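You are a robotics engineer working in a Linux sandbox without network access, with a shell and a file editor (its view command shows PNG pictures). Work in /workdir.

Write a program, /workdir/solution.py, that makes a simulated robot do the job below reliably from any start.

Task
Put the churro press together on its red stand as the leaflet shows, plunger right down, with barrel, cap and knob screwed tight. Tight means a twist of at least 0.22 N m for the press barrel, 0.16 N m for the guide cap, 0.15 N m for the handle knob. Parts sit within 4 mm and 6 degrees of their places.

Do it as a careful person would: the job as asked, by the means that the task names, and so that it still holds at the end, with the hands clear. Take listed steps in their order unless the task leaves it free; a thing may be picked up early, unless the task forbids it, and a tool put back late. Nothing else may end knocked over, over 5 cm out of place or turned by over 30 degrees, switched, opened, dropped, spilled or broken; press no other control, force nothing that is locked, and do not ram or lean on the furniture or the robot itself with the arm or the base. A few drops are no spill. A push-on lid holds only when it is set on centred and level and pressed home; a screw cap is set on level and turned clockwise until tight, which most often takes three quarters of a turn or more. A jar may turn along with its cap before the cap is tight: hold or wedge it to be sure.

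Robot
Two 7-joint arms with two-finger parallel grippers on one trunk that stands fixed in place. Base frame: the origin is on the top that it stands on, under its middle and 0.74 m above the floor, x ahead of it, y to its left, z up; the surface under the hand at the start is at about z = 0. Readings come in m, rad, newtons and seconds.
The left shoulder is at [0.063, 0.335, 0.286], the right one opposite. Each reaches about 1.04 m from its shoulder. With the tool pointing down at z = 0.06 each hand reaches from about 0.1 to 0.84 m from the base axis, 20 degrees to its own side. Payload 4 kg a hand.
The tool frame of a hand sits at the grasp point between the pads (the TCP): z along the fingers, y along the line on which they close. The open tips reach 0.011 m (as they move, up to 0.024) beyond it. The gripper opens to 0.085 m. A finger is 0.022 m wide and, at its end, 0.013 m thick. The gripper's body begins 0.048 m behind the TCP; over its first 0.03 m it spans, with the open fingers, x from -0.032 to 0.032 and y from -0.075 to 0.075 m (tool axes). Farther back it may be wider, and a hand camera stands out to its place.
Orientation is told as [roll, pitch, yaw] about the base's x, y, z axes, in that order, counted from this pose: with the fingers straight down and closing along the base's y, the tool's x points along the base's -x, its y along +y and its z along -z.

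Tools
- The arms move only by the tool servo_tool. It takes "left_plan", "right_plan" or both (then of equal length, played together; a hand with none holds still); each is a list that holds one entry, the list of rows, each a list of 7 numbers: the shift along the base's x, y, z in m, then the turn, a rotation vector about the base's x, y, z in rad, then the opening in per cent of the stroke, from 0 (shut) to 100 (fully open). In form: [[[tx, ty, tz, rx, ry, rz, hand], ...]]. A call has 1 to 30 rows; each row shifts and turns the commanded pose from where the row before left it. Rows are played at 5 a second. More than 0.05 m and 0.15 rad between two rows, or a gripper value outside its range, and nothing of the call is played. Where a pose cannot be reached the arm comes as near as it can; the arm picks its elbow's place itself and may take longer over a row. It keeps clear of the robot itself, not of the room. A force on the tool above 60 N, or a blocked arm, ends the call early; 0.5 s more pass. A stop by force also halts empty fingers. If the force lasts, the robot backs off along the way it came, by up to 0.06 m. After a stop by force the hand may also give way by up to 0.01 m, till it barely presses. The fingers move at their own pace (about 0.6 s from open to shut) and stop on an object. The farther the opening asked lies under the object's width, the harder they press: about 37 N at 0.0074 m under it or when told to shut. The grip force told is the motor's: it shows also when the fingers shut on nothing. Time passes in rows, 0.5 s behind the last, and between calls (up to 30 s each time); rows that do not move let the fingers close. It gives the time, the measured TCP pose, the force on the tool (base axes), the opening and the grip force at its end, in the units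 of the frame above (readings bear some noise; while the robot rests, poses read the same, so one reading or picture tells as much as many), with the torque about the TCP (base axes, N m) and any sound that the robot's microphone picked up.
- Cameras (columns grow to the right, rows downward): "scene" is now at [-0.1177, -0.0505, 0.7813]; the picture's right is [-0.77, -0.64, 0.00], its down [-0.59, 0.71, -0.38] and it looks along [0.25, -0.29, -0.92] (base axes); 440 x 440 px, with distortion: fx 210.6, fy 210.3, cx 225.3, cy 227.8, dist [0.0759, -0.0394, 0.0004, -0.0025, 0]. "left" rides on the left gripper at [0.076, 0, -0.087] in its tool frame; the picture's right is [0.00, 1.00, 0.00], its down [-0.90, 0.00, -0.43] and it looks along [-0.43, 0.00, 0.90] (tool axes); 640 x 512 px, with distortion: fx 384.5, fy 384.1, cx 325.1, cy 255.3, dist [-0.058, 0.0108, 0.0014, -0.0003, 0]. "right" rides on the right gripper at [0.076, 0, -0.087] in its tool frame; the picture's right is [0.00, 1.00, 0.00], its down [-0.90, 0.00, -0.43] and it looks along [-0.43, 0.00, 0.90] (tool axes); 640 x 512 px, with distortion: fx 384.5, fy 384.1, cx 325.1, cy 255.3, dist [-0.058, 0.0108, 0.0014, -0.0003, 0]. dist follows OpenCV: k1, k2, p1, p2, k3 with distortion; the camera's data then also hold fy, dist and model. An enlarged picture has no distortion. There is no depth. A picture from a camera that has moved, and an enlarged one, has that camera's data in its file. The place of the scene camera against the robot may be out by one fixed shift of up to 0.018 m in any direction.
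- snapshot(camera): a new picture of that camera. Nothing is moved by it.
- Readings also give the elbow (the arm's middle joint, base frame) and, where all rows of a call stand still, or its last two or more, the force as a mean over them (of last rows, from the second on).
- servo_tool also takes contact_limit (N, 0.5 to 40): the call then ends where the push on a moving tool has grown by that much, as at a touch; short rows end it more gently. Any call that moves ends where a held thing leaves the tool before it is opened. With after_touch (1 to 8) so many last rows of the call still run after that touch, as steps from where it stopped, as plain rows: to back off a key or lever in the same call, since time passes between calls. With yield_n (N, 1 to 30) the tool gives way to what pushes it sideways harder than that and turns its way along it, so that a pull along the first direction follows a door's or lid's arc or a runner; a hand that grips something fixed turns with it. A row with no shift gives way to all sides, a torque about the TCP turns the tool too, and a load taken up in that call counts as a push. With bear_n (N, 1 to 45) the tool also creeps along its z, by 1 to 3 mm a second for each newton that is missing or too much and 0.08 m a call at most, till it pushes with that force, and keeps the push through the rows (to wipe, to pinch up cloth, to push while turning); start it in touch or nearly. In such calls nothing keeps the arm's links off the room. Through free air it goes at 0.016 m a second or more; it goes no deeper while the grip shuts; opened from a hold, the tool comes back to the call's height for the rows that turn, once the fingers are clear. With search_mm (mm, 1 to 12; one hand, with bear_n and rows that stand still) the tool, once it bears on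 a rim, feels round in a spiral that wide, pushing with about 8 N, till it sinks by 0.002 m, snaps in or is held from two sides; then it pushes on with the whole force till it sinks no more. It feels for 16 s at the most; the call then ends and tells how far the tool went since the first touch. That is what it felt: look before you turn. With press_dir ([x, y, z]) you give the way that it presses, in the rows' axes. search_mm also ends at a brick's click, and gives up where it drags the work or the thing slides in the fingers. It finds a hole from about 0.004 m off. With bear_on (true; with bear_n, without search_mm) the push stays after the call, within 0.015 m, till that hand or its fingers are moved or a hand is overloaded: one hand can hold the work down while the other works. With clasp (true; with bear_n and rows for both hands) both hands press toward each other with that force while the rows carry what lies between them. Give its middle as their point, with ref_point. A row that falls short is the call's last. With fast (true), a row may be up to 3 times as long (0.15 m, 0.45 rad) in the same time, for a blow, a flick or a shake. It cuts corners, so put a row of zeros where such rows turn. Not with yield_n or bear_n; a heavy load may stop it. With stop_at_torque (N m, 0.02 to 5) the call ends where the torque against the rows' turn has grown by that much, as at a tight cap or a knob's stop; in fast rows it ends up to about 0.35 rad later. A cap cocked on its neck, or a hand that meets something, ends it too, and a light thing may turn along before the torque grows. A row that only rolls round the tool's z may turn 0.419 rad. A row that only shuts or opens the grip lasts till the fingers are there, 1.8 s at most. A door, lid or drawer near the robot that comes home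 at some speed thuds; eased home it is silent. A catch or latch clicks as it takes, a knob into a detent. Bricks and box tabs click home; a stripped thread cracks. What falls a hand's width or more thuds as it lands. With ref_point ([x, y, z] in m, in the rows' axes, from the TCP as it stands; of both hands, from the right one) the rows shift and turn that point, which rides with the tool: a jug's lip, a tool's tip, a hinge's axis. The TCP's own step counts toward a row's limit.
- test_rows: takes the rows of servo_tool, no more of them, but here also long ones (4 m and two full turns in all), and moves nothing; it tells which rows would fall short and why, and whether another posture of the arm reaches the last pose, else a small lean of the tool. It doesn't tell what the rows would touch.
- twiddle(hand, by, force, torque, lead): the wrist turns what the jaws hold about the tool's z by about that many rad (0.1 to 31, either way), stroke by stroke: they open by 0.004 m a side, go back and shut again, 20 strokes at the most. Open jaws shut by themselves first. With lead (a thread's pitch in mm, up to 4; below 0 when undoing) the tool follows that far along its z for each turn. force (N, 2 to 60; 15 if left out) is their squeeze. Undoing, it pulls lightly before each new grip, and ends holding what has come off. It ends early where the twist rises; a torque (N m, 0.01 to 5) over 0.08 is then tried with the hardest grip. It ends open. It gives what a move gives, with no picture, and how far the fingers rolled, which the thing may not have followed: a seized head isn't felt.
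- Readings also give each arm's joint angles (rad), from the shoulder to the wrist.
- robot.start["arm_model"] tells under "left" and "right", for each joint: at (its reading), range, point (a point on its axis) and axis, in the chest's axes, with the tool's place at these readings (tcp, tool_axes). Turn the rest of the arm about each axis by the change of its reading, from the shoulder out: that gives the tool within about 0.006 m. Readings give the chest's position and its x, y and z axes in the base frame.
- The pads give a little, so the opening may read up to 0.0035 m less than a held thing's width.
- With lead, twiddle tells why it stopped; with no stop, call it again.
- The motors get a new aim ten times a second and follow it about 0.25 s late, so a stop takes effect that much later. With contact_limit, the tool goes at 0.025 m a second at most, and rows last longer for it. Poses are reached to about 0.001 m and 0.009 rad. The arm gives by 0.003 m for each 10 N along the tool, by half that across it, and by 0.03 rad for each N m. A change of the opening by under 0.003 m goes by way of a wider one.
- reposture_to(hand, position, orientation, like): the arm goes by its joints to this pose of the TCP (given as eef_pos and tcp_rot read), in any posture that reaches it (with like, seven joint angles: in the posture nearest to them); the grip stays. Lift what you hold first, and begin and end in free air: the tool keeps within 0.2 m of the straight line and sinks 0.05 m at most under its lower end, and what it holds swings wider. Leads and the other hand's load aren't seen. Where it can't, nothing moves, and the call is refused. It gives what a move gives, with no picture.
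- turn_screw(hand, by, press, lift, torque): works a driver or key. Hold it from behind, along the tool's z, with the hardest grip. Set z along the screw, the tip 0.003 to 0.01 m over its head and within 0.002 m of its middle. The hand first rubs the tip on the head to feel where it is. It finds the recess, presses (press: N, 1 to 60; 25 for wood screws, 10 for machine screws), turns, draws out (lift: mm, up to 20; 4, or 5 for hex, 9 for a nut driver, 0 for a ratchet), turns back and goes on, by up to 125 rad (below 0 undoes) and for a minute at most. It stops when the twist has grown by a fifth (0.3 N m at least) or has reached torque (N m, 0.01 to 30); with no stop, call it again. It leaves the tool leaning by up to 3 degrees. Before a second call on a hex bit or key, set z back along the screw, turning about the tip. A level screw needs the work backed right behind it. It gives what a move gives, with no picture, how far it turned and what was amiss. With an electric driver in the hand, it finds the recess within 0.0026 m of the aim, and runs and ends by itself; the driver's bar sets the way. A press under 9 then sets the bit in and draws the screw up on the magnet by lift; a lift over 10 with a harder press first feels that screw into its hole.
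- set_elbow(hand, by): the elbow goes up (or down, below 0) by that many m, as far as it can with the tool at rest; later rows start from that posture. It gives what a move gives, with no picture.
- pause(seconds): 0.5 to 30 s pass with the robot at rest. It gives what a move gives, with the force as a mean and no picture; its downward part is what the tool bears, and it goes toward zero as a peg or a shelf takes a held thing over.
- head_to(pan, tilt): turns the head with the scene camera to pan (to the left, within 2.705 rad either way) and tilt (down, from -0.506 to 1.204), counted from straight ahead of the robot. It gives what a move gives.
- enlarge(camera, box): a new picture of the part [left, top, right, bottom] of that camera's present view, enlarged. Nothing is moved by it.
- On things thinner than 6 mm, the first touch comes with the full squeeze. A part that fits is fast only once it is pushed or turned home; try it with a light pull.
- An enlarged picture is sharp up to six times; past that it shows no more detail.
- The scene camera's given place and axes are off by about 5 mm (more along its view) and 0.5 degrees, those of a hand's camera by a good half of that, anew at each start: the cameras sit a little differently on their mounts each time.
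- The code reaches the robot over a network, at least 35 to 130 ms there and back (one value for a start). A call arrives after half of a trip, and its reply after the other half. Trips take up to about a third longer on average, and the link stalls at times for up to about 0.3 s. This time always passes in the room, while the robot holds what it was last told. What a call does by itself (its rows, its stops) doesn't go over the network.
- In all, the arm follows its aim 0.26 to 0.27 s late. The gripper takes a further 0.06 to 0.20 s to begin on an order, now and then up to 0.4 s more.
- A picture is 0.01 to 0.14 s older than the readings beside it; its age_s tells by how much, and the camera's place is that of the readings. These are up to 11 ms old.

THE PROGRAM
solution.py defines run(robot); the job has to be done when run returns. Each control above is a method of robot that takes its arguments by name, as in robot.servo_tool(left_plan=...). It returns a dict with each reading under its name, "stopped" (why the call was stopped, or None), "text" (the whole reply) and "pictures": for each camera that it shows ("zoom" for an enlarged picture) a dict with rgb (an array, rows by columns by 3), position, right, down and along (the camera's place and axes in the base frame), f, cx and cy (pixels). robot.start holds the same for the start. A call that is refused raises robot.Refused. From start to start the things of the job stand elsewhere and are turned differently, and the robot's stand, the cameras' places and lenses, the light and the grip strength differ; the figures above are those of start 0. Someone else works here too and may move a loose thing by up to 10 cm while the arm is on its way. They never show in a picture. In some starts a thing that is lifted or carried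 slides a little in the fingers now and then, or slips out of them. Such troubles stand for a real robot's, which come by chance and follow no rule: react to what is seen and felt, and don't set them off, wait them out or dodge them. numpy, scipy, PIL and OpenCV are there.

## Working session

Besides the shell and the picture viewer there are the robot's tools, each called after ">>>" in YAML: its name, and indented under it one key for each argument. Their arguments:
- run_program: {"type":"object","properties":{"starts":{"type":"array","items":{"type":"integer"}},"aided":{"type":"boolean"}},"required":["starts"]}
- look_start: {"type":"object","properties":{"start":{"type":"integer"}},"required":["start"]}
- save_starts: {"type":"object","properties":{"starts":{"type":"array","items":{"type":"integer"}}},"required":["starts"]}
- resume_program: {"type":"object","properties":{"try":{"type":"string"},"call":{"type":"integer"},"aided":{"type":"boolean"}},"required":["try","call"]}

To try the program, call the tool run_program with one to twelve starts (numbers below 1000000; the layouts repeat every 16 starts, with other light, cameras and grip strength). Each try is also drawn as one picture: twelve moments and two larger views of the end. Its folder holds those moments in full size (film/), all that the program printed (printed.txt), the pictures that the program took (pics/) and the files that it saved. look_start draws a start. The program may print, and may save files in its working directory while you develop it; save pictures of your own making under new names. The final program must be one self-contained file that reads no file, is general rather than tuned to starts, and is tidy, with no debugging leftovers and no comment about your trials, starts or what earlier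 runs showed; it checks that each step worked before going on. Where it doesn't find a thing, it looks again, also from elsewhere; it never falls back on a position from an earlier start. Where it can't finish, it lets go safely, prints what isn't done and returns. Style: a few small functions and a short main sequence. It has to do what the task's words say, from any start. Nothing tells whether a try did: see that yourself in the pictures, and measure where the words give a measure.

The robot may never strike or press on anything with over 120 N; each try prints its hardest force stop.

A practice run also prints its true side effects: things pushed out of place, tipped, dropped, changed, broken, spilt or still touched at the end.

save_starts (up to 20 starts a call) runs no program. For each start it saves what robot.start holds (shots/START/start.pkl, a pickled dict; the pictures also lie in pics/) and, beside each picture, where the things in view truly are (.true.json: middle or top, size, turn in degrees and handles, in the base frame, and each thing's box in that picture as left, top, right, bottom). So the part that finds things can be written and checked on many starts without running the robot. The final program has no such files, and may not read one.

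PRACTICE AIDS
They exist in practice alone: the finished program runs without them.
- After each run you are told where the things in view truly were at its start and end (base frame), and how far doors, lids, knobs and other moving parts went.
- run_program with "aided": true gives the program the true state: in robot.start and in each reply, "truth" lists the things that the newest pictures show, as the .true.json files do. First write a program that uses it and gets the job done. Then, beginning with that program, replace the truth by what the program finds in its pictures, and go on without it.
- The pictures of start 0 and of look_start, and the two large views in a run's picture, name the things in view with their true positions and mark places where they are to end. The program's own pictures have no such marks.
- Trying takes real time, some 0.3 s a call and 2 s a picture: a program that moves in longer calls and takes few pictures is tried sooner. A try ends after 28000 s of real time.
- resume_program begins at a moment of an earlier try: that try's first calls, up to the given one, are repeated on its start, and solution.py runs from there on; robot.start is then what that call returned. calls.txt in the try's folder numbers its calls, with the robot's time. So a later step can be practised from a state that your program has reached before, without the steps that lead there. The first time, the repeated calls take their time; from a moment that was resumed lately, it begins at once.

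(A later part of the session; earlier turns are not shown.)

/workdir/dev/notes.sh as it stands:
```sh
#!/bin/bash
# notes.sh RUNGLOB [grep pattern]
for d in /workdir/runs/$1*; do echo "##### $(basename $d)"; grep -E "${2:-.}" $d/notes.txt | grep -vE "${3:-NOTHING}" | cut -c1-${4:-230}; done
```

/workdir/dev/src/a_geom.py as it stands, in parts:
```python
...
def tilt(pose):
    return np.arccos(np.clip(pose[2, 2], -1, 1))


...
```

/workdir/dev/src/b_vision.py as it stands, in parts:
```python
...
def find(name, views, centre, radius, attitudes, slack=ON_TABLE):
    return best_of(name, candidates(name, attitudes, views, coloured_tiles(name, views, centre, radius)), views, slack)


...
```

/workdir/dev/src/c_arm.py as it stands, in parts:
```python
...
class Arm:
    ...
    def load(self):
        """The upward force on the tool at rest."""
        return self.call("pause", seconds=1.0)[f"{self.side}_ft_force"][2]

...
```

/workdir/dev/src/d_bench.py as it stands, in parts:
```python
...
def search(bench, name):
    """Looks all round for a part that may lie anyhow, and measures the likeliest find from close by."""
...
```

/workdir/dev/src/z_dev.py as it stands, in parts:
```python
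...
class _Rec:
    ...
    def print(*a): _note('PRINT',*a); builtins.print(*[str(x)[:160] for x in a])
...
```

```bash
cd /workdir; dev/notes.sh 022_start68 . "twiddle|find (noz|bar|cap|han|kno|res)" 250 | sed -n '/grasp plunger/,$p' | head -50; dev/notes.sh 022_start53 . "twiddle" 250 | sed -n '/grasp cap/,$p' | head -30
```

```text
 139    0.0 == grasp plunger [  25.2 -438.3    0. ] ax [0. 0.] yaw -0 lean 22 turn 0 room 46 36
 142    0.0 close plunger 0.64 [0.65] moved [-0.3 -0.5] [  24.8 -438.8    0. ] ax [0. 0.] yaw -0 {'centre': [0.024, -0.439, 0.083], 'yaw': -18.0, 'tilt': 0, 'foot_top_z': [0.0, 0.165]}
 144  318.9    . servo_tool {'contact_limit': 4}  [  22.7 -442.6  135.2] F [0.2, 1.1, 0.1] w 0.0295  []
 152    0.0 hold plunger moved [-0.  -0.3  0.3] [0.  0.1 0. ] sup [[0.66], [0.66]] w 0.0119 [  24.7 -438.9   -0.2] ax [0.  0.1] yaw -0 {'centre': [0.024, -0.439, 0.083], 'yaw': -18.0, 'tilt': 0, 'foot_top_z': [0.0, 0.165]}
 159    0.0 hold plunger moved [-2.2 -0.5  0.9] [-0.   1.3  0.1] sup [[0.7], [0.7]] w 0.0119 [ 157.9 -549.6  229.7] ax [-0.3  1.1] yaw 42 {'centre': [0.158, -0.55, 0.312], 'yaw': 24.0, 'tilt': 0, 'foot_top_z': [0.23, 0.395]}
 165  342.6    . pause {}  [ 160.8 -556.5  345.6] F [-0.1, 0.0, -0.9] w 0.0119  []
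 166  349.3    . servo_tool {'contact_limit': 4}  [ 160.2 -556.2  300.3] F [0.5, -0.4, -2.2] w 0.0119  []
 167  355.9    . servo_tool {'contact_limit': 4}  [ 160.7 -556.6  255.2] F [0.3, -0.5, -2.0] w 0.0119  []
 168  358.9    . servo_tool {'contact_limit': 4}  [ 160.7 -555.8  241.9] F [0.6, 1.1, -0.4] w 0.0119  ['stopped in row 12 (right hand): TOUCH']
 168  358.9 lower plunger True [ 158.1 -549.   106.5] ax [ 0.2 -0.1] yaw 42 off [-0.1  0.6]
 173    0.0 close plunger 0.24 [0.35] moved [ 0. -0.] [ 158.2 -549.6  106. ] ax [ 0.1 -0.2] yaw 42 {'centre': [0.158, -0.55, 0.189], 'yaw': 24.0, 'tilt': 0, 'foot_top_z': [0.106, 0.271]}
 173    0.0 placed plunger False
 174    0.0 PRINT plunger: it is not seen in its place
 194    0.0 find plunger 0.25 [ -74.7 -483.5   24.5] ax [-15.3  54.8] yaw -164
 204    0.0 find plunger 0.2 [-124.1 -324.3   29.3] ax [ 12.4 -55. ] yaw 13
 224    0.0 find plunger 0.25 [-118.9 -269.9   24.5] ax [  7.6 -56.4] yaw 8
 235    0.0 find plunger 0.2 [-128.1 -272.8   12.6] ax [ 10.5 -56.2] yaw 11
 235    0.0 PRINT plunger: the plunger is nowhere to be seen
 236  536.2    . pause {}  [-133.2 -273.6  199.3] F [0.3, 0.1, -0.1] w 0.0852  []
 259    0.0 find plunger 0.25 [ -75.2 -481.7   24.5] ax [-15.   54.8] yaw -165
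 269    0.0 find plunger 0.2 [-119.1 -321.4   10.8] ax [ 14.  -52.7] yaw 15
 289    0.0 find plunger 0.16 [ 182.1 -485.3   24.5] ax [-0.5 56.9] yaw -180
 299    0.0 find plunger 0.13 [ 195.1 -491.3   19.8] ax [ 0.3 56.9] yaw 180
 299    0.0 PRINT plunger: the plunger is nowhere to be seen
 300  706.1    . pause {}  [ 164.7 -482.6  250.2] F [-1.5, 0.6, -0.3] w 0.0852  []
 322    0.0 find plunger 0.23 [ -75.7 -480.7   24.5] ax [-14.8  54.9] yaw -165
 332    0.0 find plunger 0.2 [-120.4 -320.9   15.4] ax [ 14.3 -52.3] yaw 15
 352    0.0 find plunger 0.25 [-117.8 -269.1   24.5] ax [  6.8 -56.5] yaw 7
 361  872.7    . servo_tool {}  [ -54.4 -166.9  215.4] F [0.0, -0.2, 0.4] w 0.0852  ['the right forearm leant on something, up to 35 N', 'hardest press of base, trunk or arm so far: 34 N', 'stopped in row 6 (right hand): the arm was blocked']
 361  872.7 PRINT plunger: a move was stopped: stopped in row 6 (right hand): the arm was blocked; the commanded pose is now the measured one
 362  874.4    . pause {}  [ -54.2 -166.8  215.4] F [-0.3, 0.2, 0.8] w 0.0852  ['hardest press of base, trunk or arm so far: 34 N']
 363  875.6    . servo_tool {}  [ -54.2 -166.8  215.4] F [0.1, 1.0, -0.7] w 0.0852  ['hardest press of base, trunk or arm so far: 34 N']
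 364  877.5    . servo_tool {}  [ -54.  -167.1  286. ] F [0.3, 0.6, 0.0] w 0.0852  ['hardest press of base, trunk or arm so far: 34 N']
 365  884.4    . servo_tool {}  [ 339.5 -434.8  356.5] F [0.5, 0.2, 0.2] w 0.0852  ['hardest press of base, trunk or arm so far: 34 N']
 366  889.4    . servo_tool {}  [ -64.1 -668.6  398.7] F [-0.8, -1.0, 1.4] w 0.0852  ['hardest press of base, trunk or arm so far: 34 N']
 367  892.5    . reposture_to {}  [ -63.2 -668.3  400. ] F [-0.9, 0.6, -1.1] w 0.0852  ['hardest press of base, trunk or arm so far: 34 N']
 368  893.4    . servo_tool {}  [ -63.3 -668.3  400. ] F [0.0, 0.1, -0.5] w 0.0852  ['hardest press of base, trunk or arm so far: 34 N']
 369  894.2    . servo_tool {}  [ -63.3 -668.3  399.9] F [-1.1, 0.0, -0.8] w 0.0852  ['hardest press of base, trunk or arm so far: 34 N']
 371  896.9    . servo_tool {}  [ 158.9 -675.2  399.8] F [0.1, -0.6, 0.6] w 0.0852  ['hardest press of base, trunk or arm so far: 34 N']
 372  897.8    . servo_tool {}  [ 158.5 -675.4  399.7] F [-0.5, 0.4, -0.2] w 0.0852  ['hardest press of base, trunk or arm so far: 34 N']
 374  900.3    . servo_tool {}  [ 344.5 -551.7  399.9] F [0.8, -0.2, 0.4] w 0.0852  ['hardest press of base, trunk or arm so far: 34 N']
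 375  901.2    . servo_tool {}  [ 344.2 -552.   399.9] F [-0.1, 0.7, -0.1] w 0.0852  ['hardest press of base, trunk or arm so far: 34 N']
 377  903.6    . servo_tool {}  [ 418.2 -342.2  399.4] F [-0.5, -0.1, -0.4] w 0.0852  ['hardest press of base, trunk or arm so far: 34 N']
 378  904.5    . servo_tool {}  [ 418.4 -342.7  399.8] F [-0.1, 1.0, 0.3] w 0.0852  ['hardest press of base, trunk or arm so far: 34 N']
 380  907.0    . servo_tool {}  [ 359.4 -127.2  400.5] F [0.4, -0.2, -0.5] w 0.0852  ['hardest press of base, trunk or arm so far: 34 N']
 381  907.8    . servo_tool {}  [ 359.7 -127.7  400. ] F [-0.1, 0.0, -0.2] w 0.0852  ['hardest press of base, trunk or arm so far: 34 N']
 383  910.3    . servo_tool {}  [182.    7.9 400.5] F [-1.0, 0.1, 0.3] w 0.0852  ['hardest press of base, trunk or arm so far: 34 N']
 384  911.2    . servo_tool {}  [182.4   7.7 400.6] F [-0.8, 0.1, 0.1] w 0.0852  ['hardest press of base, trunk or arm so far: 34 N']
 385    0.0 find plunger 0.2 [  70.9 -610.3   24.5] ax [-0.2 56.9] yaw -180
 386  948.0    . servo_tool {}  [ 134.  -567.7  300.6] F [-0.1, -0.1, -0.1] w 0.0852  ['hardest press of base, trunk or arm so far: 34 N']
 177    0.0 == grasp cap [ 272.5 -298.8    0. ] ax [0. 0.] yaw 0 lean 8 turn 0 room 41 23
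 180    0.0 close cap 0.64 [0.67] moved [1. 1.] [ 273.5 -297.8    0. ] ax [0. 0.] yaw 0 {'centre': [0.274, -0.298, 0.015], 'yaw': -58.0, 'tilt': 0, 'foot_top_z': [0.0, 0.029]}
 182  368.2    . servo_tool {'contact_limit': 4}  [ 274.1 -297.4   39.1] F [0.7, 0.0, 0.0] w 0.0563  []
 190    0.0 hold cap moved [-0.2  0.3  0.3] [-0.1 -0.1  0. ] sup [[0.66], [0.66]] w 0.0374 [ 273.2 -297.7   -0.3] ax [0.1 0.2] yaw 0 {'centre': [0.274, -0.297, 0.015], 'yaw': -58.0, 'tilt': 0, 'foot_top_z': [0.0, 0.029]}
 192  378.6    . servo_tool {}  [ 281.4 -353.3  157.6] F [0.0, -0.3, 0.4] w 0.0  ['stopped in row 9 (right hand): the held thing left the tool']
 192  378.6 PRINT cap: a move was stopped: stopped in row 9 (right hand): the held thing left the tool; the commanded pose is now the measured one
 193  380.2    . pause {}  [ 281.  -352.1  157.6] F [-0.3, 1.3, 0.5] w 0.0  []
 213    0.0 find cap 0.63 [ 277.6 -329.9    0. ] ax [0. 0.] yaw 0
 223    0.0 find cap 0.64 [ 277.9 -329.5   12.2] ax [-0.2 -0.7] yaw 0
 223    0.0 PRINT cap: there is no room to grip the cap
 224  456.9    . pause {}  [ 299.1 -385.   200.9] F [-0.4, -0.1, 0.2] w 0.0854  []
 230    0.0 PRINT cap: there is no room to grip the cap
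 231  469.8    . pause {}  [ 358.1 -329.7  399.9] F [1.0, -0.5, -0.8] w 0.0854  []
 237    0.0 PRINT cap: there is no room to grip the cap
 238  477.1    . pause {}  [ 357.5 -330.9  399.9] F [-0.1, -0.2, 0.0] w 0.0854  []
 244    0.0 PRINT cap: there is no room to grip the cap
 245  484.2    . pause {}  [ 357.6 -330.6  399.7] F [-0.5, -0.1, 0.2] w 0.0854  []
 251    0.0 PRINT cap: there is no room to grip the cap
 252  491.3    . pause {}  [ 357.5 -330.8  399.8] F [-0.6, 0.2, 0.4] w 0.0854  []
 254  493.2 PRINT not done: cap, handle, knob (the cap could not be put in)
 255  494.7    . pause {}  [ 357.5 -330.8  399.8] F [-0.5, 0.6, -0.3] w 0.0854  []
 257  496.7 end cpu 122
```

```bash
cd /workdir; dev/notes.sh 022_start50 . "twiddle" 250 | sed -n '/grasp cap/,/screwed cap/p' ; dev/notes.sh 022_start56 . "twiddle" 250 | sed -n '/grasp handle/,/placed handle/p'; for d in runs/022*; do echo $d $(grep -E "screwed|caught|end cpu" $d/notes.txt | awk '{print $3,$4,$5}' | tr '\n' ';') lowerFalse $(grep -E "lower .* False" $d/notes.txt | awk '{print $4}' | tr '\n' ' ') ; done
```

```text
 188    0.0 == grasp cap [ 293.8 -128.1    0. ] ax [0. 0.] yaw 0 lean 0 turn 0 room 47 50
 191    0.0 close cap 0.61 [0.68] moved [0.7 0.3] [ 294.5 -127.8    0. ] ax [0. 0.] yaw 0 {'centre': [0.295, -0.128, 0.015], 'yaw': 80.0, 'tilt': 0, 'foot_top_z': [0.0, 0.029]}
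 193  436.7    . servo_tool {'contact_limit': 4}  [ 293.9 -129.5   36.6] F [-0.2, 0.9, -0.3] w 0.0564  []
 198  441.7 PRINT cap: the fingers are 0 mm apart, so the cap is not held properly
 199  443.3    . pause {}  [ 294.5 -126.7   36.8] F [-0.6, 0.2, -0.6] w 0.0  []
 203    0.0 find cap 0.67 [ 359.1 -186.5    0. ] ax [0. 0.] yaw 0
 203    0.0 == grasp cap [ 359.1 -186.5    0. ] ax [0. 0.] yaw 0 lean 0 turn 0 room 37 50
 206    0.0 close cap 0.66 [0.71] moved [0.3 0. ] [ 359.4 -186.5    0. ] ax [0. 0.] yaw -0 {'centre': [0.36, -0.186, 0.015], 'yaw': 82.0, 'tilt': 0, 'foot_top_z': [0.0, 0.029]}
 208  458.3    . servo_tool {'contact_limit': 4}  [ 359.2 -186.4   34.6] F [0.6, -0.4, -0.2] w 0.0567  []
 216    0.0 hold cap moved [-0.2  0.3  0.2] [0. 0. 0.] sup [[0.66], [0.66]] w 0.0378 [ 359.2 -186.4   -0.2] ax [ 0. -0.] yaw -0 {'centre': [0.36, -0.186, 0.015], 'yaw': 82.0, 'tilt': 0, 'foot_top_z': [0.0, 0.029]}
 222    0.0 hold cap moved [-0.2  0.2  0.8] [-0.1 -0.  -0. ] sup [[0.67], [0.67]] w 0.0378 [ 206.7 -301.1  295.8] ax [-0.2  0.4] yaw -14 {'centre': [0.207, -0.301, 0.311], 'yaw': 68.0, 'tilt': 0, 'foot_top_z': [0.296, 0.326]}
 228  481.4    . pause {}  [ 209.  -299.5  314.3] F [0.3, 0.5, -0.6] w 0.0378  []
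 229  488.0    . servo_tool {'contact_limit': 4}  [ 207.3 -300.   269. ] F [0.2, -0.4, -0.3] w 0.0378  []
 230  492.8    . servo_tool {'contact_limit': 4}  [ 207.5 -300.2  238.7] F [0.1, 0.7, 0.5] w 0.0378  ['stopped in row 21 (right hand): TOUCH']
 230  492.8 lower cap True [ 207.3 -300.7  201.3] ax [0.1 0. ] yaw -14 off [-0.2 -0.4]
 235    0.0 close cap 0.55 [0.63] moved [ 0.1 -0. ] [ 207.6 -300.2  201.4] ax [ 0.2 -0.2] yaw -14 {'centre': [0.208, -0.3, 0.217], 'yaw': 68.0, 'tilt': 0, 'foot_top_z': [0.202, 0.231]}
 235    0.0 placed cap True
 261  593.2 screwed cap 15.0
 255    0.0 == grasp handle [ 344.2 -309.3    0. ] ax [0. 0.] yaw 65 lean 8 turn 60 room 18 18
 258    0.0 close handle 0.72 [0.72] moved [ 0.1 -0.5] [ 344.3 -309.8    0. ] ax [0. 0.] yaw 65 {'centre': [0.344, -0.31, 0.01], 'yaw': 65.0, 'tilt': 0, 'foot_top_z': [0.0, 0.019]}
 260  547.7    . servo_tool {'contact_limit': 4}  [ 344.  -309.2   26.8] F [0.0, 1.0, 1.3] w 0.0402  []
 262  550.0 PRINT handle: the fingers are 0 mm apart, so the handle is not held properly
 263  551.6    . pause {}  [ 344.2 -308.9   28.2] F [0.6, -0.4, -0.1] w 0.0  []
 267    0.0 find handle 0.61 [ 330.7 -219.3    0. ] ax [0. 0.] yaw 62
 267    0.0 == grasp handle [ 330.7 -219.3    0. ] ax [0. 0.] yaw 62 lean 0 turn 40 room 18 18
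 270    0.0 close handle 0.68 [0.7] moved [0.4 0.2] [ 331.1 -219.1    0. ] ax [0. 0.] yaw 62 {'centre': [0.331, -0.219, 0.01], 'yaw': 62.0, 'tilt': 0, 'foot_top_z': [0.0, 0.019]}
 272  566.5    . servo_tool {'contact_limit': 4}  [ 331.5 -218.5   28. ] F [-0.4, 0.3, -0.4] w 0.0398  []
 280    0.0 hold handle moved [-0.2  0.2  1.1] [-0.   0.4 -0. ] sup [[0.63], [0.64]] w 0.0221 [ 331.7 -219.5   -1.1] ax [-0.2 -0.4] yaw 62 {'centre': [0.332, -0.219, 0.01], 'yaw': 62.0, 'tilt': 0, 'foot_top_z': [0.0, 0.019]}
 287    0.0 hold handle moved [ 0.  -0.1  0.3] [-0.   0.9  0.1] sup [[0.62], [0.62]] w 0.0221 [ 208.3 -300.4  296. ] ax [-0.4 -0.8] yaw 57 {'centre': [0.208, -0.3, 0.307], 'yaw': 57.0, 'tilt': 1, 'foot_top_z': [0.297, 0.317]}
 293  591.0    . pause {}  [ 208.3 -299.4  303.8] F [-0.2, -0.1, -0.3] w 0.0221  []
 294  594.5    . servo_tool {'contact_limit': 4}  [ 208.9 -299.   287.1] F [0.1, 0.1, 0.8] w 0.0221  ['stopped in row 15 (right hand): TOUCH']
 297    0.0 hold handle moved [ 0.2  0.  -0.3] [ 0.  -0.2 -0. ] sup [[0.6], [0.6]] w 0.0221 [ 208.6 -299.9  259.1] ax [0.3 0.3] yaw 57 {'centre': [0.209, -0.3, 0.27], 'yaw': 57.0, 'tilt': 2, 'foot_top_z': [0.259, 0.281]}
 297    0.0 lower handle False [ 208.6 -299.9  259.1] ax [0.3 0.3] yaw 57 off [0.3 0.1]
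 298  602.4    . servo_tool {'bear_n': 4}  [ 209.2 -300.   278.7] F [-0.1, 0.0, 2.9] w 0.0221  []
 300  605.5    . servo_tool {'contact_limit': 4}  [ 209.1 -300.3  270.9] F [-0.2, 0.0, 0.4] w 0.0221  ['stopped in row 8 (right hand): TOUCH']
 300  605.5 lower handle True [ 208.4 -300.1  242.9] ax [ 0.1 -0. ] yaw -35 off [ 0.2 -0.1]
 303  608.5    . servo_tool {'contact_limit': 4}  [ 209.1 -300.2  271. ] F [0.4, -0.8, 0.7] w 0.0221  ['stopped in row 2 (right hand): TOUCH']
 303  608.5 lower handle True [ 208.4 -300.   243. ] ax [ 0.1 -0.1] yaw -35 off [0.1 0. ]
 308    0.0 close handle 0.73 [0.73] moved [-0.1  0.2] [ 208.2 -299.8  243. ] ax [0.8 0.6] yaw -35 {'centre': [0.208, -0.299, 0.254], 'yaw': -35.0, 'tilt': 0, 'foot_top_z': [0.244, 0.263]}
 308    0.0 placed handle True
runs/022_start49 screwed barrel 15.8;screwed cap 15.0;caught False -0.8;caught False -0.8;caught False -0.8;caught False -0.8;caught True -0.7;screwed knob 41.9;end cpu 80; lowerFalse handle
runs/022_start50 screwed barrel 15.8;screwed cap 15.0;caught True -0.6;screwed knob 41.7;end cpu 83; lowerFalse nozzle nozzle nozzle handle
runs/022_start51 screwed barrel 16.0;screwed cap 15.6;caught False -0.4;caught False -0.4;caught False -0.4;caught False -0.4;caught True -0.2;screwed knob 41.9;end cpu 80; lowerFalse handle
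runs/022_start53 screwed barrel 16.0;end cpu 122; lowerFalse
runs/022_start55 screwed barrel 16.0;screwed cap 15.0;caught True -0.5;screwed knob 41.7;end cpu 83; lowerFalse handle
runs/022_start56 screwed barrel 15.8;screwed cap 15.6;caught True -0.1;screwed knob 41.7;end cpu 82; lowerFalse handle
runs/022_start57 screwed barrel 15.8;screwed cap 15.6;caught True 0.1;screwed knob 41.9;end cpu 82; lowerFalse handle
runs/022_start58 screwed barrel 15.8;screwed cap 15.6;caught True -0.2;screwed knob 41.7;end cpu 79; lowerFalse
runs/022_start59 screwed barrel 15.8;screwed cap 15.6;caught True -0.4;screwed knob 41.9;end cpu 82; lowerFalse
runs/022_start61 screwed barrel 15.8;screwed cap 15.6;caught True 0.0;screwed knob 41.9;end cpu 81; lowerFalse nozzle handle handle
runs/022_start68 screwed barrel 15.9;end cpu 805; lowerFalse
runs/022_start70 screwed barrel 15.8;screwed cap 15.8;caught True -0.2;screwed knob 41.7;end cpu 84; lowerFalse handle
```

```bash
cd /workdir; python3 - <<'E'
import glob,re,collections
H=collections.defaultdict(list);P=collections.defaultdict(list)
for d in sorted(glob.glob('runs/022*')):
    L=open(d+'/notes.txt').read().split('\n')
    for a,b in zip(L,L[1:]):
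        m=re.search(r'close (\w+) ([\d.]+) \[([\d.]+)\] moved .*?\] \[ *(\S+) +(\S+) +(\S+) *\] ax \[ *(\S+) +(\S+) *\]',a)
        if m: (P if 'placed' in b else H)[m[1]].append(f"{m[2]}/{m[3]}"+(f"@{m[6]}" if 'placed' in b else ''))
for k in H: print('hover',k,' '.join(H[k]))
for k in P: print('placed',k,' '.join(P[k]))
E
dev/notes.sh 022_start49 . "twiddle" 230 | sed -n '/grasp knob/,/placed knob/p' | cut -c1-200; dev/notes.sh 022_start50 . "twiddle" 230 | sed -n '/grasp nozzle/,/placed nozzle/p'
```

```text
hover nozzle 0.7/0.7 0.66/0.68 0.62/0.64 0.6/0.62 0.59/0.63 0.52/0.64 0.61/0.64 0.67/0.68 0.66/0.68 0.66/0.67 0.64/0.65 0.52/0.52
hover barrel 0.58/0.64 0.57/0.6 0.64/0.66 0.55/0.6 0.54/0.54 0.57/0.59 0.57/0.63 0.47/0.47 0.5/0.6 0.53/0.7 0.51/0.58 0.53/0.55
hover plunger 0.67/0.68 0.59/0.61 0.63/0.64 0.6/0.62 0.6/0.62 0.59/0.6 0.67/0.67 0.55/0.6 0.6/0.64 0.65/0.68 0.64/0.65 0.57/0.61
hover cap 0.65/0.7 0.61/0.68 0.66/0.71 0.5/0.57 0.64/0.67 0.67/0.7 0.68/0.71 0.66/0.69 0.62/0.68 0.64/0.7 0.6/0.69 0.66/0.7
hover handle 0.6/0.65 0.65/0.66 0.64/0.64 0.64/0.64 0.72/0.72 0.68/0.7 0.67/0.73 0.61/0.68 0.62/0.67 0.69/0.69 0.68/0.74
hover knob 0.51/0.66 0.43/0.51 0.51/0.59 0.39/0.5 0.51/0.61 0.53/0.58 0.48/0.58 0.59/0.64 0.6/0.62 0.47/0.55
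placed nozzle 0.69/0.71@56.1 0.67/0.74@56.9 0.68/0.73@55.7 0.67/0.7@56. 0.71/0.74@56.6 0.71/0.76@56.4 0.69/0.72@56.5 0.69/0.72@57.1 0.68/0.71@56.6 0.69/0.72@56.9 0.73/0.76@56. 0.65/0.76@56.9
placed barrel 0.58/0.66@94.6 0.58/0.68@89.4 0.57/0.66@94.3 0.58/0.68@89.3 0.59/0.68@94.2 0.57/0.65@89. 0.56/0.66@94.2 0.54/0.62@89.4 0.6/0.65@94.1 0.61/0.66@89.3 0.57/0.69@93.8 0.58/0.68@89. 0.57/0.67@94.1 0.56/0.66@89.2 0.61/0.67@94.2 0.58/0.66@89.1 0.54/0.66@94.3 0.52/0.65@89.2 0.56/0.69@94.9 0.54/0.67@89.5 0.54/0.65@93.9 0.54/0.63@88.8 0.6/0.69@93.9 0.63/0.7@88.8
placed plunger 0.35/0.43@106. 0.36/0.5@106. 0.34/0.44@106. 0.36/0.45@106. 0.45/0.54@106. 0.36/0.51@106. 0.37/0.48@106. 0.43/0.6@106. 0.36/0.51@106. 0.34/0.47@106. 0.24/0.35@106. 0.33/0.48@106.
placed cap 0.49/0.62@202.6 0.45/0.62@197.6 0.55/0.63@201.4 0.53/0.64@196.3 0.39/0.56@201.3 0.36/0.56@196.2 0.6/0.64@201.3 0.61/0.64@196.1 0.56/0.62@201.4 0.57/0.63@196.5 0.46/0.6@202.3 0.42/0.61@197.5 0.55/0.6@201.4 0.53/0.59@196.4 0.44/0.59@202.6 0.41/0.58@197.7 0.51/0.65@202.1 0.4/0.61@197.7 0.6/0.65@201.6 0.58/0.63@196.6
placed handle 0.64/0.66@243.6 0.6/0.72@243.9 0.7/0.72@243.2 0.65/0.7@243.8 0.67/0.67@243.1 0.51/0.7@243.8 0.73/0.73@243.4 0.75/0.74@243.8 0.73/0.73@243. 0.72/0.74@243.5 0.68/0.69@243.5 0.62/0.72@243.6 0.69/0.7@243.5 0.66/0.73@243.8 0.64/0.69@243.6 0.55/0.7@244.1 0.63/0.64@243.3 0.56/0.7@243.6 0.71/0.74@243.5 0.7/0.76@243.6
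placed knob 0.48/0.66@268.7 0.47/0.68@263.1 0.37/0.61@269.2 0.38/0.59@263.2 0.43/0.69@267.9 0.42/0.71@262.3 0.42/0.59@268.9 0.44/0.59@263.1 0.41/0.61@268.7 0.39/0.59@262.8 0.49/0.69@268.4 0.47/0.7@262.7 0.38/0.56@269.7 0.37/0.58@263.1 0.48/0.68@268.5 0.47/0.68@262.8 0.46/0.69@268.5 0.43/0.69@262.9 0.4/0.61@269.9 0.41/0.62@263.5
 304    0.0 == grasp knob [ 284.7 -538.8    0. ] ax [0. 0.] yaw 0 lean 0 turn 0 room 37 49
 307    0.0 close knob 0.51 [0.66] moved [ 0.  -0.4] [ 284.7 -539.2    0. ] ax [0. 0.] yaw -0 {'centre': [0.285, -0.539, 0.015], 'yaw': 19.0, 'tilt': 0, 'foot_top_z': [0.0, 0.029]}
 309  599.8    . servo_tool {'contact_limit': 4}  [ 283.8 -540.5   35.1] F [0.0, -0.6, 0.4] w 0.0472  []
 314    0.0 hold knob moved [ 0.1  1.  -0.1] [-0.  1. -0.] sup [[0.49], [0.5]] w 0.0299 [ 284.2 -540.4    0.1] ax [-0.7  0.7] yaw -0 {'centre': [0.285, -0.539, 0.015], 'yaw': 19.0, 'tilt': 0, 'foot_to
 321    0.0 hold knob moved [ 0.2 -0.1 -0.4] [ 0.2 -0.  -0. ] sup [[0.56], [0.56]] w 0.0299 [ 158.2 -551.4  295.9] ax [-0.1  0.1] yaw -23 {'centre': [0.159, -0.551, 0.31], 'yaw': -5.0, 'tilt': 1, 'foo
 327  621.9    . pause {}  [ 158.3 -549.2  309.1] F [0.5, -0.2, -0.8] w 0.0299  []
 328  624.1    . servo_tool {'contact_limit': 4}  [ 157.7 -549.3  302.8] F [0.0, 0.0, 0.6] w 0.0299  ['stopped in row 7 (right hand): TOUCH']
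 328  624.1 lower knob True [ 157.2 -550.   269.5] ax [-0.1  0.1] yaw -23 off [-0.3  0.4]
 330  626.6    . pause {}  [ 157.  -548.1  306.2] F [-0.5, 0.1, -0.7] w 0.0299  []
 331  628.1    . servo_tool {'contact_limit': 4}  [ 158.1 -548.5  303.3] F [-0.1, 0.6, 0.0] w 0.0299  ['stopped in row 5 (right hand): TOUCH']
 331  628.1 lower knob True [ 157.5 -549.   270. ] ax [ 0.  -0.1] yaw -23 off [0.1 1.4]
 331  628.1 caught False -0.8
 332  635.4    . servo_tool {'bear_n': 6, 'search_mm': 4}  [ 157.6 -551.6  303.1] F [-0.9, 1.4, -0.1] w 0.0299  ['the right tool went since the first touch: [-0.0007, -0.0019, 0.0001]', 'stopped in ro
 334  637.5    . servo_tool {'contact_limit': 4}  [ 157.2 -551.5  302.8] F [0.1, 1.0, 0.3] w 0.0299  ['stopped in row 4 (right hand): TOUCH']
 334  637.5 lower knob True [ 156.7 -551.7  269.4] ax [-0.2 -0.7] yaw -23 off [-0.7 -1.3]
 336  640.1    . pause {}  [ 156.2 -552.1  307.1] F [0.5, 0.2, -1.1] w 0.0299  []
 337  641.9    . servo_tool {'contact_limit': 4}  [ 157.2 -551.9  303. ] F [-0.4, -0.2, 1.1] w 0.0299  ['stopped in row 6 (right hand): TOUCH']
 337  641.9 lower knob True [ 156.7 -552.1  269.6] ax [-0.2 -0.7] yaw -23 off [-0.7 -1.7]
 337  641.9 caught False -0.8
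 338  659.0    . servo_tool {'bear_n': 6, 'search_mm': 4}  [ 158.9 -550.2  302.8] F [0.1, -0.6, 3.2] w 0.0299  ['the right tool went since the first touch: [0.0017, 0.0018, -0.0001]']
 340  661.1    . servo_tool {'contact_limit': 4}  [ 159.  -550.2  302.8] F [-0.5, -0.1, 0.3] w 0.0299  ['stopped in row 3 (right hand): TOUCH']
 340  661.1 lower knob True [ 157.9 -551.2  269.5] ax [0.9 0.7] yaw -23 off [ 0.5 -0.8]
 342  663.6    . pause {}  [ 158.8 -549.6  307.6] F [0.1, 0.1, -0.5] w 0.0299  []
 343  665.2    . servo_tool {'contact_limit': 4}  [ 159.2 -549.8  302.9] F [0.8, -0.1, 0.5] w 0.0299  ['stopped in row 5 (right hand): TOUCH']
 343  665.2 lower knob True [ 158.1 -550.8  269.6] ax [0.9 0.7] yaw -23 off [ 0.7 -0.4]
 343  665.2 caught False -0.8
 344  672.9    . servo_tool {'bear_n': 6, 'search_mm': 4}  [ 158.7 -547.9  303.2] F [0.3, -0.7, 0.4] w 0.0299  ['the right tool went since the first touch: [-0.0006, 0.002, 0.0002]', 'stopped in row 3
 346  674.9    . servo_tool {'contact_limit': 4}  [ 158.6 -548.   303.1] F [0.2, -0.3, 0.3] w 0.0299  ['stopped in row 3 (right hand): TOUCH']
 346  674.9 lower knob True [ 157.9 -549.4  269.8] ax [0.3 1.5] yaw -23 off [0.5 1. ]
 348  677.4    . pause {}  [ 159.1 -547.5  307.6] F [-0.6, -0.2, -0.9] w 0.0299  []
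 349  679.1    . servo_tool {'contact_limit': 4}  [ 159.  -548.6  303.1] F [-0.3, 0.0, 0.0] w 0.0299  ['stopped in row 5 (right hand): TOUCH']
 349  679.1 lower knob True [ 158.3 -550.   269.8] ax [0.3 1.5] yaw -23 off [0.9 0.4]
 349  679.1 caught False -0.8
 354    0.0 hold knob moved [ 0.1  0.1 -0.2] [ 0.   0.7 -0. ] sup [[0.56], [0.56]] w 0.0299 [ 157.4 -551.7  295.3] ax [-0.5  0.8] yaw -23 {'centre': [0.158, -0.551, 0.309], 'yaw': -4.0, 'tilt': 0, 'fo
 357  686.6    . pause {}  [ 158.  -550.1  309.9] F [0.1, -0.2, -0.7] w 0.0299  []
 358  688.9    . servo_tool {'contact_limit': 4}  [ 157.4 -549.7  302.9] F [0.0, -1.6, 0.4] w 0.0299  ['stopped in row 8 (right hand): TOUCH']
 358  688.9 lower knob True [ 156.7 -550.2  269.7] ax [-0.1 -0.1] yaw -23 off [-0.7  0.2]
 360  691.4    . pause {}  [ 158.  -549.2  305.5] F [-0.9, -0.9, -2.6] w 0.0299  []
 361  693.1    . servo_tool {'contact_limit': 4}  [ 158.2 -549.7  302.9] F [-1.6, 0.0, -0.2] w 0.0299  ['stopped in row 5 (right hand): TOUCH']
 361  693.1 lower knob True [ 157.5 -550.2  269.7] ax [ 0.1 -0.2] yaw -23 off [0.  0.2]
 361  693.1 caught True -0.7
 366    0.0 close knob 0.48 [0.66] moved [0.  0.1] [ 157.5 -550.3  268.7] ax [-0.5  1.4] yaw -23 {'centre': [0.158, -0.549, 0.283], 'yaw': -4.0, 'tilt': 0, 'foot_top_z': [0.269, 0.298]}
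 366    0.0 placed knob True
  36    0.0 == grasp nozzle [ 247.7 -553.2    0. ] ax [0. 0.] yaw -0 lean 16 turn 75 room 22 18
  39    0.0 close nozzle 0.66 [0.68] moved [0.3 0.1] [ 248.  -553.1    0. ] ax [0. 0.] yaw -0 {'centre': [0.248, -0.553, 0.025], 'yaw': -5.0, 'tilt': 0, 'foot_top_z': [0.0, 0.049]}
  41  120.0    . servo_tool {'contact_limit': 4}  [ 249.3 -553.    61.5] F [-0.6, 0.5, 0.0] w 0.0633  []
  46    0.0 hold nozzle moved [-0.2  0.2  0.6] [-0.2 -0.1  0. ] sup [[0.65], [0.65]] w 0.0458 [ 247.7 -553.5   -0.5] ax [-0.   0.2] yaw -0 {'centre': [0.248, -0.553, 0.025], 'yaw': -5.0, 'tilt': 0, 'foot_top_z': [0.0, 0.049]}
  52    0.0 hold nozzle moved [ 0.2 -0.  -0.2] [ 0.2  0.2 -0.1] sup [[0.59], [0.59]] w 0.0458 [ 208.6 -299.4  120.9] ax [-0.1 -0.4] yaw -14 {'centre': [0.209, -0.299, 0.146], 'yaw': -18.0, 'tilt': 0, 'foot_top_z': [0.121, 0.17]}
  54  136.3    . pause {}  [ 209.8 -299.2  161.3] F [-0.3, 0.1, -1.3] w 0.0458  []
  55  143.1    . servo_tool {'contact_limit': 4}  [ 210.1 -299.3  120.2] F [-0.5, 0.4, 0.2] w 0.0458  ['stopped in row 30 (right hand): TOUCH']
  58    0.0 hold nozzle moved [0.1 0.  0.2] [-0.3  0.   0.1] sup [[0.62], [0.62]] w 0.0458 [ 208.5 -300.8   59.5] ax [-0.2  0.4] yaw -13 {'centre': [0.208, -0.3, 0.084], 'yaw': -18.0, 'tilt': 0, 'foot_top_z': [0.06, 0.109]}
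  58    0.0 lower nozzle False [ 208.5 -300.8   59.5] ax [-0.2  0.4] yaw -13 off [ 0.9 -0.5]
  59  161.5    . servo_tool {'bear_n': 6, 'search_mm': 4}  [ 211.4 -298.6  120.1] F [-2.3, -2.0, 1.0] w 0.0458  ['the right tool went since the first touch: [0.0009, 0.0014, 0.0004]']
  61  163.3    . servo_tool {'contact_limit': 4}  [ 211.5 -298.7  120.5] F [-2.5, -0.6, -1.1] w 0.0458  ['stopped in row 2 (right hand): TOUCH']
  64    0.0 hold nozzle moved [ 0.2  0.  -0.4] [-0.2 -0.4  0.1] sup [[0.64], [0.63]] w 0.0458 [ 209.5 -300.8   60.1] ax [0.1 1.6] yaw -13 {'centre': [0.209, -0.3, 0.085], 'yaw': -18.0, 'tilt': 1, 'foot_top_z': [0.06, 0.11]}
  64    0.0 lower nozzle False [ 209.5 -300.8   60.1] ax [0.1 1.6] yaw -13 off [ 1.9 -0.5]
  65  181.8    . servo_tool {'bear_n': 6, 'search_mm': 4}  [ 210.7 -299.2  120.1] F [-1.1, -4.3, 4.4] w 0.0458  ['the right tool went since the first touch: [-0.0008, -0.0004, -0.0002]']
  67  183.7    . servo_tool {'contact_limit': 4}  [ 210.9 -298.4  120.2] F [-1.6, -1.1, -0.5] w 0.0458  ['stopped in row 2 (right hand): TOUCH']
  70    0.0 hold nozzle moved [-0.  -0.   0.1] [-0.  -0.1  0. ] sup [[0.62], [0.62]] w 0.0458 [ 209.3 -299.8   59.5] ax [-0.2  0.8] yaw -10 {'centre': [0.209, -0.299, 0.084], 'yaw': -15.0, 'tilt': 1, 'foot_top_z': [0.06, 0.109]}
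  70    0.0 lower nozzle False [ 209.3 -299.8   59.5] ax [-0.2  0.8] yaw -10 off [1.7 0.4]
  71  202.0    . servo_tool {'bear_n': 6, 'search_mm': 4}  [ 208.7 -300.2  119.9] F [-0.6, -1.1, 4.2] w 0.0458  ['the right tool went since the first touch: [-0.0022, -0.0017, 0.0]']
  73  204.1    . servo_tool {'contact_limit': 4}  [ 208.6 -300.4  119.9] F [-0.7, 0.3, 0.1] w 0.0458  ['stopped in row 3 (right hand): TOUCH']
  73  204.1 lower nozzle True [ 208.3 -301.4   59.4] ax [-1.5  0.5] yaw -10 off [ 0.8 -1.1]
  78    0.0 close nozzle 0.67 [0.74] moved [ 0.  -0.3] [ 207.6 -300.6   56.9] ax [ 0.  -0.5] yaw -10 {'centre': [0.208, -0.301, 0.082], 'yaw': -13.0, 'tilt': 0, 'foot_top_z': [0.057, 0.106]}
  78    0.0 placed nozzle True
```

```bash
cd /workdir; python3 - <<'E'
import glob,re,numpy as np
for d in sorted(glob.glob('runs/022*')):
    out=[]
    for a in open(d+'/notes.txt').read().split('\n'):
        m=re.search(r'hold (\w+) moved \[(.*?)\] \[(.*?)\] sup (.*?) w',a)
        if m:
            s=np.array(m[2].split(),float); r=np.array(m[3].split(),float); sup=max(map(float,re.findall(r'[\d.]+',m[4])))
            if np.abs(s).max()>1.5 or np.abs(r).max()>1.5 or sup<0.45: out.append(f"{a[:4]} {m[1]} {s} {r} {sup} {a[a.find('ax ['):a.find('yaw')]} {re.findall('.tilt.: [0-9]+',a)}")
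    print(d); print('\n'.join('    '+o for o in out))
E
grep -h -o "stopped in row [0-9]* (.* hand): [^T].*\|out of reach.*\|leant.*\|REFUSED.*" runs/022*/notes.txt | sed 's/row [0-9]*/row/g' | cut -c1-140 | sort | uniq -c | sort -rn | head -20
```

```text
runs/022_start49

runs/022_start50

runs/022_start51
     160 plunger [-1.9  0.6  0.2] [-0.1  1.6 -0.1] 0.69 ax [-0.5  1.2]  ["'tilt': 0"]
runs/022_start53

runs/022_start55

runs/022_start56

runs/022_start57

runs/022_start58
     160 plunger [-1.9 -0.4  0.3] [-0.1  0.7  0.1] 0.72 ax [-0.6  0.1]  ["'tilt': 0"]
runs/022_start59

runs/022_start61
     167 plunger [-1.8 -0.2  0.6] [0.  0.9 0. ] 0.71 ax [-0.5  0.7]  ["'tilt': 0"]
runs/022_start68
     159 plunger [-2.2 -0.5  0.9] [-0.   1.3  0.1] 0.7 ax [-0.3  1.1]  ["'tilt': 0"]
runs/022_start70
      49 nozzle [-0.6  0.4 -1.3] [-0.1 -0.9  0. ] 0.34 ax [ 0.3 -0.8]  ["'tilt': 8"]
      55 nozzle [ 1.2  0.1 -0.4] [-0.  -0.3 -0. ] 0.34 ax [ 0.2 -0. ]  ["'tilt': 7"]
      62 nozzle [-1.3  0.   2. ] [ 0.2 -0.3 -0. ] 0.38 ax [ 0.5 -0.1]  ["'tilt': 7"]
      5 stopped in row (right hand): it sank and bears again, or is held from two sides']
      2 stopped in row (right hand): the arm was blocked; the commanded pose is now the measured one
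      1 stopped in row (right hand): the held thing left the tool; the commanded pose is now the measured one
      1 stopped in row (right hand): the held thing left the tool']
      1 leant on something, up to 39 N', 'hardest press of base, trunk or arm so far: 38 N', 'stopped in row (right hand): the arm was blocked']
      1 leant on something, up to 35 N', 'hardest press of base, trunk or arm so far: 34 N', 'stopped in row (right hand): the arm was blocked']
```

View /workdir/runs/022_start68/film.png

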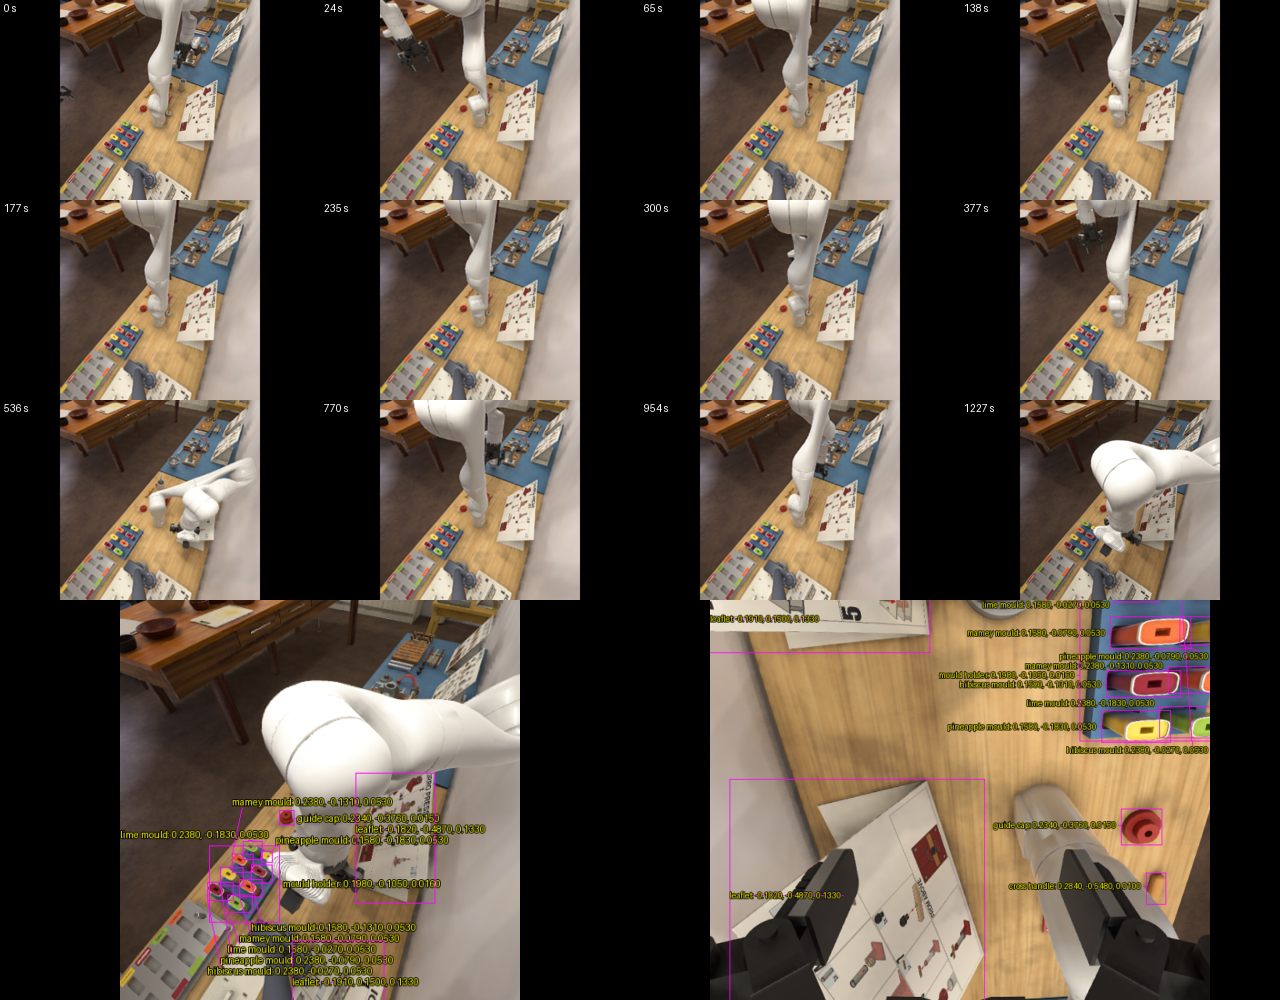

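```bash
cd /workdir; python3 - <<'E'
import glob,pickle,numpy as np
np.set_printoptions(suppress=True,precision=2)
for d in sorted(glob.glob('runs/022*')):
    L=pickle.load(open(d+'/log.pkl','rb')); R=[(i,n,r) for i,(n,k,r) in enumerate(L) if 'right_elbow' in r]
    E=np.array([r['right_elbow'] for _,_,r in R]); Q=np.array([r['right_joint angles'] for _,_,r in R]); j=E[:,0].argmin()
    print(d[-2:],'minx',E[j],Q[j],R[j][0],'q1',Q[:,0].min(),Q[:,0].max(),'|q3|',abs(Q[5:,2]).max(),'left elbow',np.array([r['left_elbow'] for _,_,r in R])[:,0].min())
    if d.endswith('68'):
        for i,n,r in R:
            if 350<i<363: print('   ',i,n,np.array(r['right_eef_pos']),np.array(r['right_elbow']),np.array(r['right_joint angles']))
E
```

```text
49 minx [-0.16 -0.52  0.59] [ 0.7  -0.76  1.09  2.21  0.67  1.4   0.26] 246 q1 -1.796 0.702 |q3| 1.23 left elbow 0.1033
50 minx [-0.1  -0.33  0.68] [-0.06 -0.39 -0.14  2.17 -0.06  1.35 -1.16] 421 q1 -2.183 1.688 |q3| 2.553 left elbow 0.1036
51 minx [-0.15 -0.5   0.61] [ 0.64 -0.71  0.97  2.04  0.57  1.55  0.34] 415 q1 -1.791 0.661 |q3| 1.232 left elbow 0.1062
53 minx [ 0.02 -0.53  0.66] [-1.72  0.49  0.01  1.98 -0.01  0.67  0.01] 73 q1 -1.847 0.309 |q3| 1.881 left elbow 0.1049
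55 minx [-0.08 -0.36  0.68] [ 0.17 -0.34 -0.21  2.15 -0.07  1.33 -1.16] 403 q1 -1.899 1.97 |q3| 2.505 left elbow 0.1031
56 minx [-0.1  -0.32  0.67] [-0.11 -0.4  -0.16  2.04 -0.06  1.5   0.16] 305 q1 -2.18 1.627 |q3| 2.553 left elbow 0.1048
57 minx [-0.16 -0.5   0.61] [ 0.63 -0.7   0.95  2.04  0.56  1.56  0.34] 365 q1 -1.805 1.532 |q3| 1.922 left elbow 0.1028
58 minx [-0.1  -0.33  0.68] [-0.06 -0.39 -0.15  2.17 -0.05  1.35 -1.17] 363 q1 -2.197 1.593 |q3| 2.557 left elbow 0.104
59 minx [-0.16 -0.5   0.61] [ 0.63 -0.71  0.97  2.04  0.56  1.55  0.35] 364 q1 -2.136 0.665 |q3| 1.241 left elbow 0.1044
61 minx [-0.16 -0.5   0.61] [ 0.64 -0.72  0.96  2.05  0.57  1.56  0.33] 417 q1 -1.791 0.667 |q3| 1.222 left elbow 0.1062
68 minx [-0.27 -0.39  0.53] [ 0.16 -0.93 -0.89  2.29 -0.67  1.55  0.68] 360 q1 -2.595 0.747 |q3| 1.401 left elbow 0.1021
    352 servo_tool [ 0.36 -0.51  0.35] [ 0.08 -0.37  0.7 ] [-0.97  0.12 -0.49  1.62  0.05  1.42  0.34]
    353 servo_tool [-0.13 -0.4   0.28] [ 0.11 -0.23  0.69] [-2.09 -0.28  0.52  2.14  0.14  1.25  0.67]
    354 servo_tool [-0.13 -0.38  0.28] [ 0.12 -0.22  0.69] [-2.12 -0.3   0.55  2.16  0.16  1.25  0.65]
    355 servo_tool [-0.13 -0.38  0.25] [ 0.11 -0.24  0.69] [-2.11 -0.26  0.58  2.24  0.16  1.13  0.66]
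    356 servo_tool [-0.13 -0.38  0.25] [ 0.11 -0.24  0.69] [-2.11 -0.27  0.58  2.24  0.16  1.13  0.66]
    358 servo_tool [-0.13 -0.38  0.34] [ 0.13 -0.21  0.68] [-2.12 -0.34  0.49  1.98  0.16  1.46  0.62]
    359 servo_tool [ 0.07 -0.13  0.23] [-0.23 -0.24  0.58] [-0.33 -0.77 -0.93  2.25 -0.6   1.45  0.69]
    360 servo_tool [-0.05 -0.17  0.22] [-0.27 -0.39  0.53] [ 0.16 -0.93 -0.89  2.29 -0.67  1.55  0.68]
    361 pause [-0.05 -0.17  0.22] [-0.27 -0.39  0.53] [ 0.16 -0.93 -0.89  2.29 -0.67  1.55  0.69]
    362 servo_tool [-0.05 -0.17  0.22] [-0.27 -0.39  0.53] [ 0.16 -0.93 -0.89  2.29 -0.67  1.55  0.69]
70 minx [-0.11 -0.32  0.67] [-0.11 -0.41 -0.18  2.04 -0.06  1.5  -0.65] 288 q1 -2.182 1.576 |q3| 2.557 left elbow 0.1041
```

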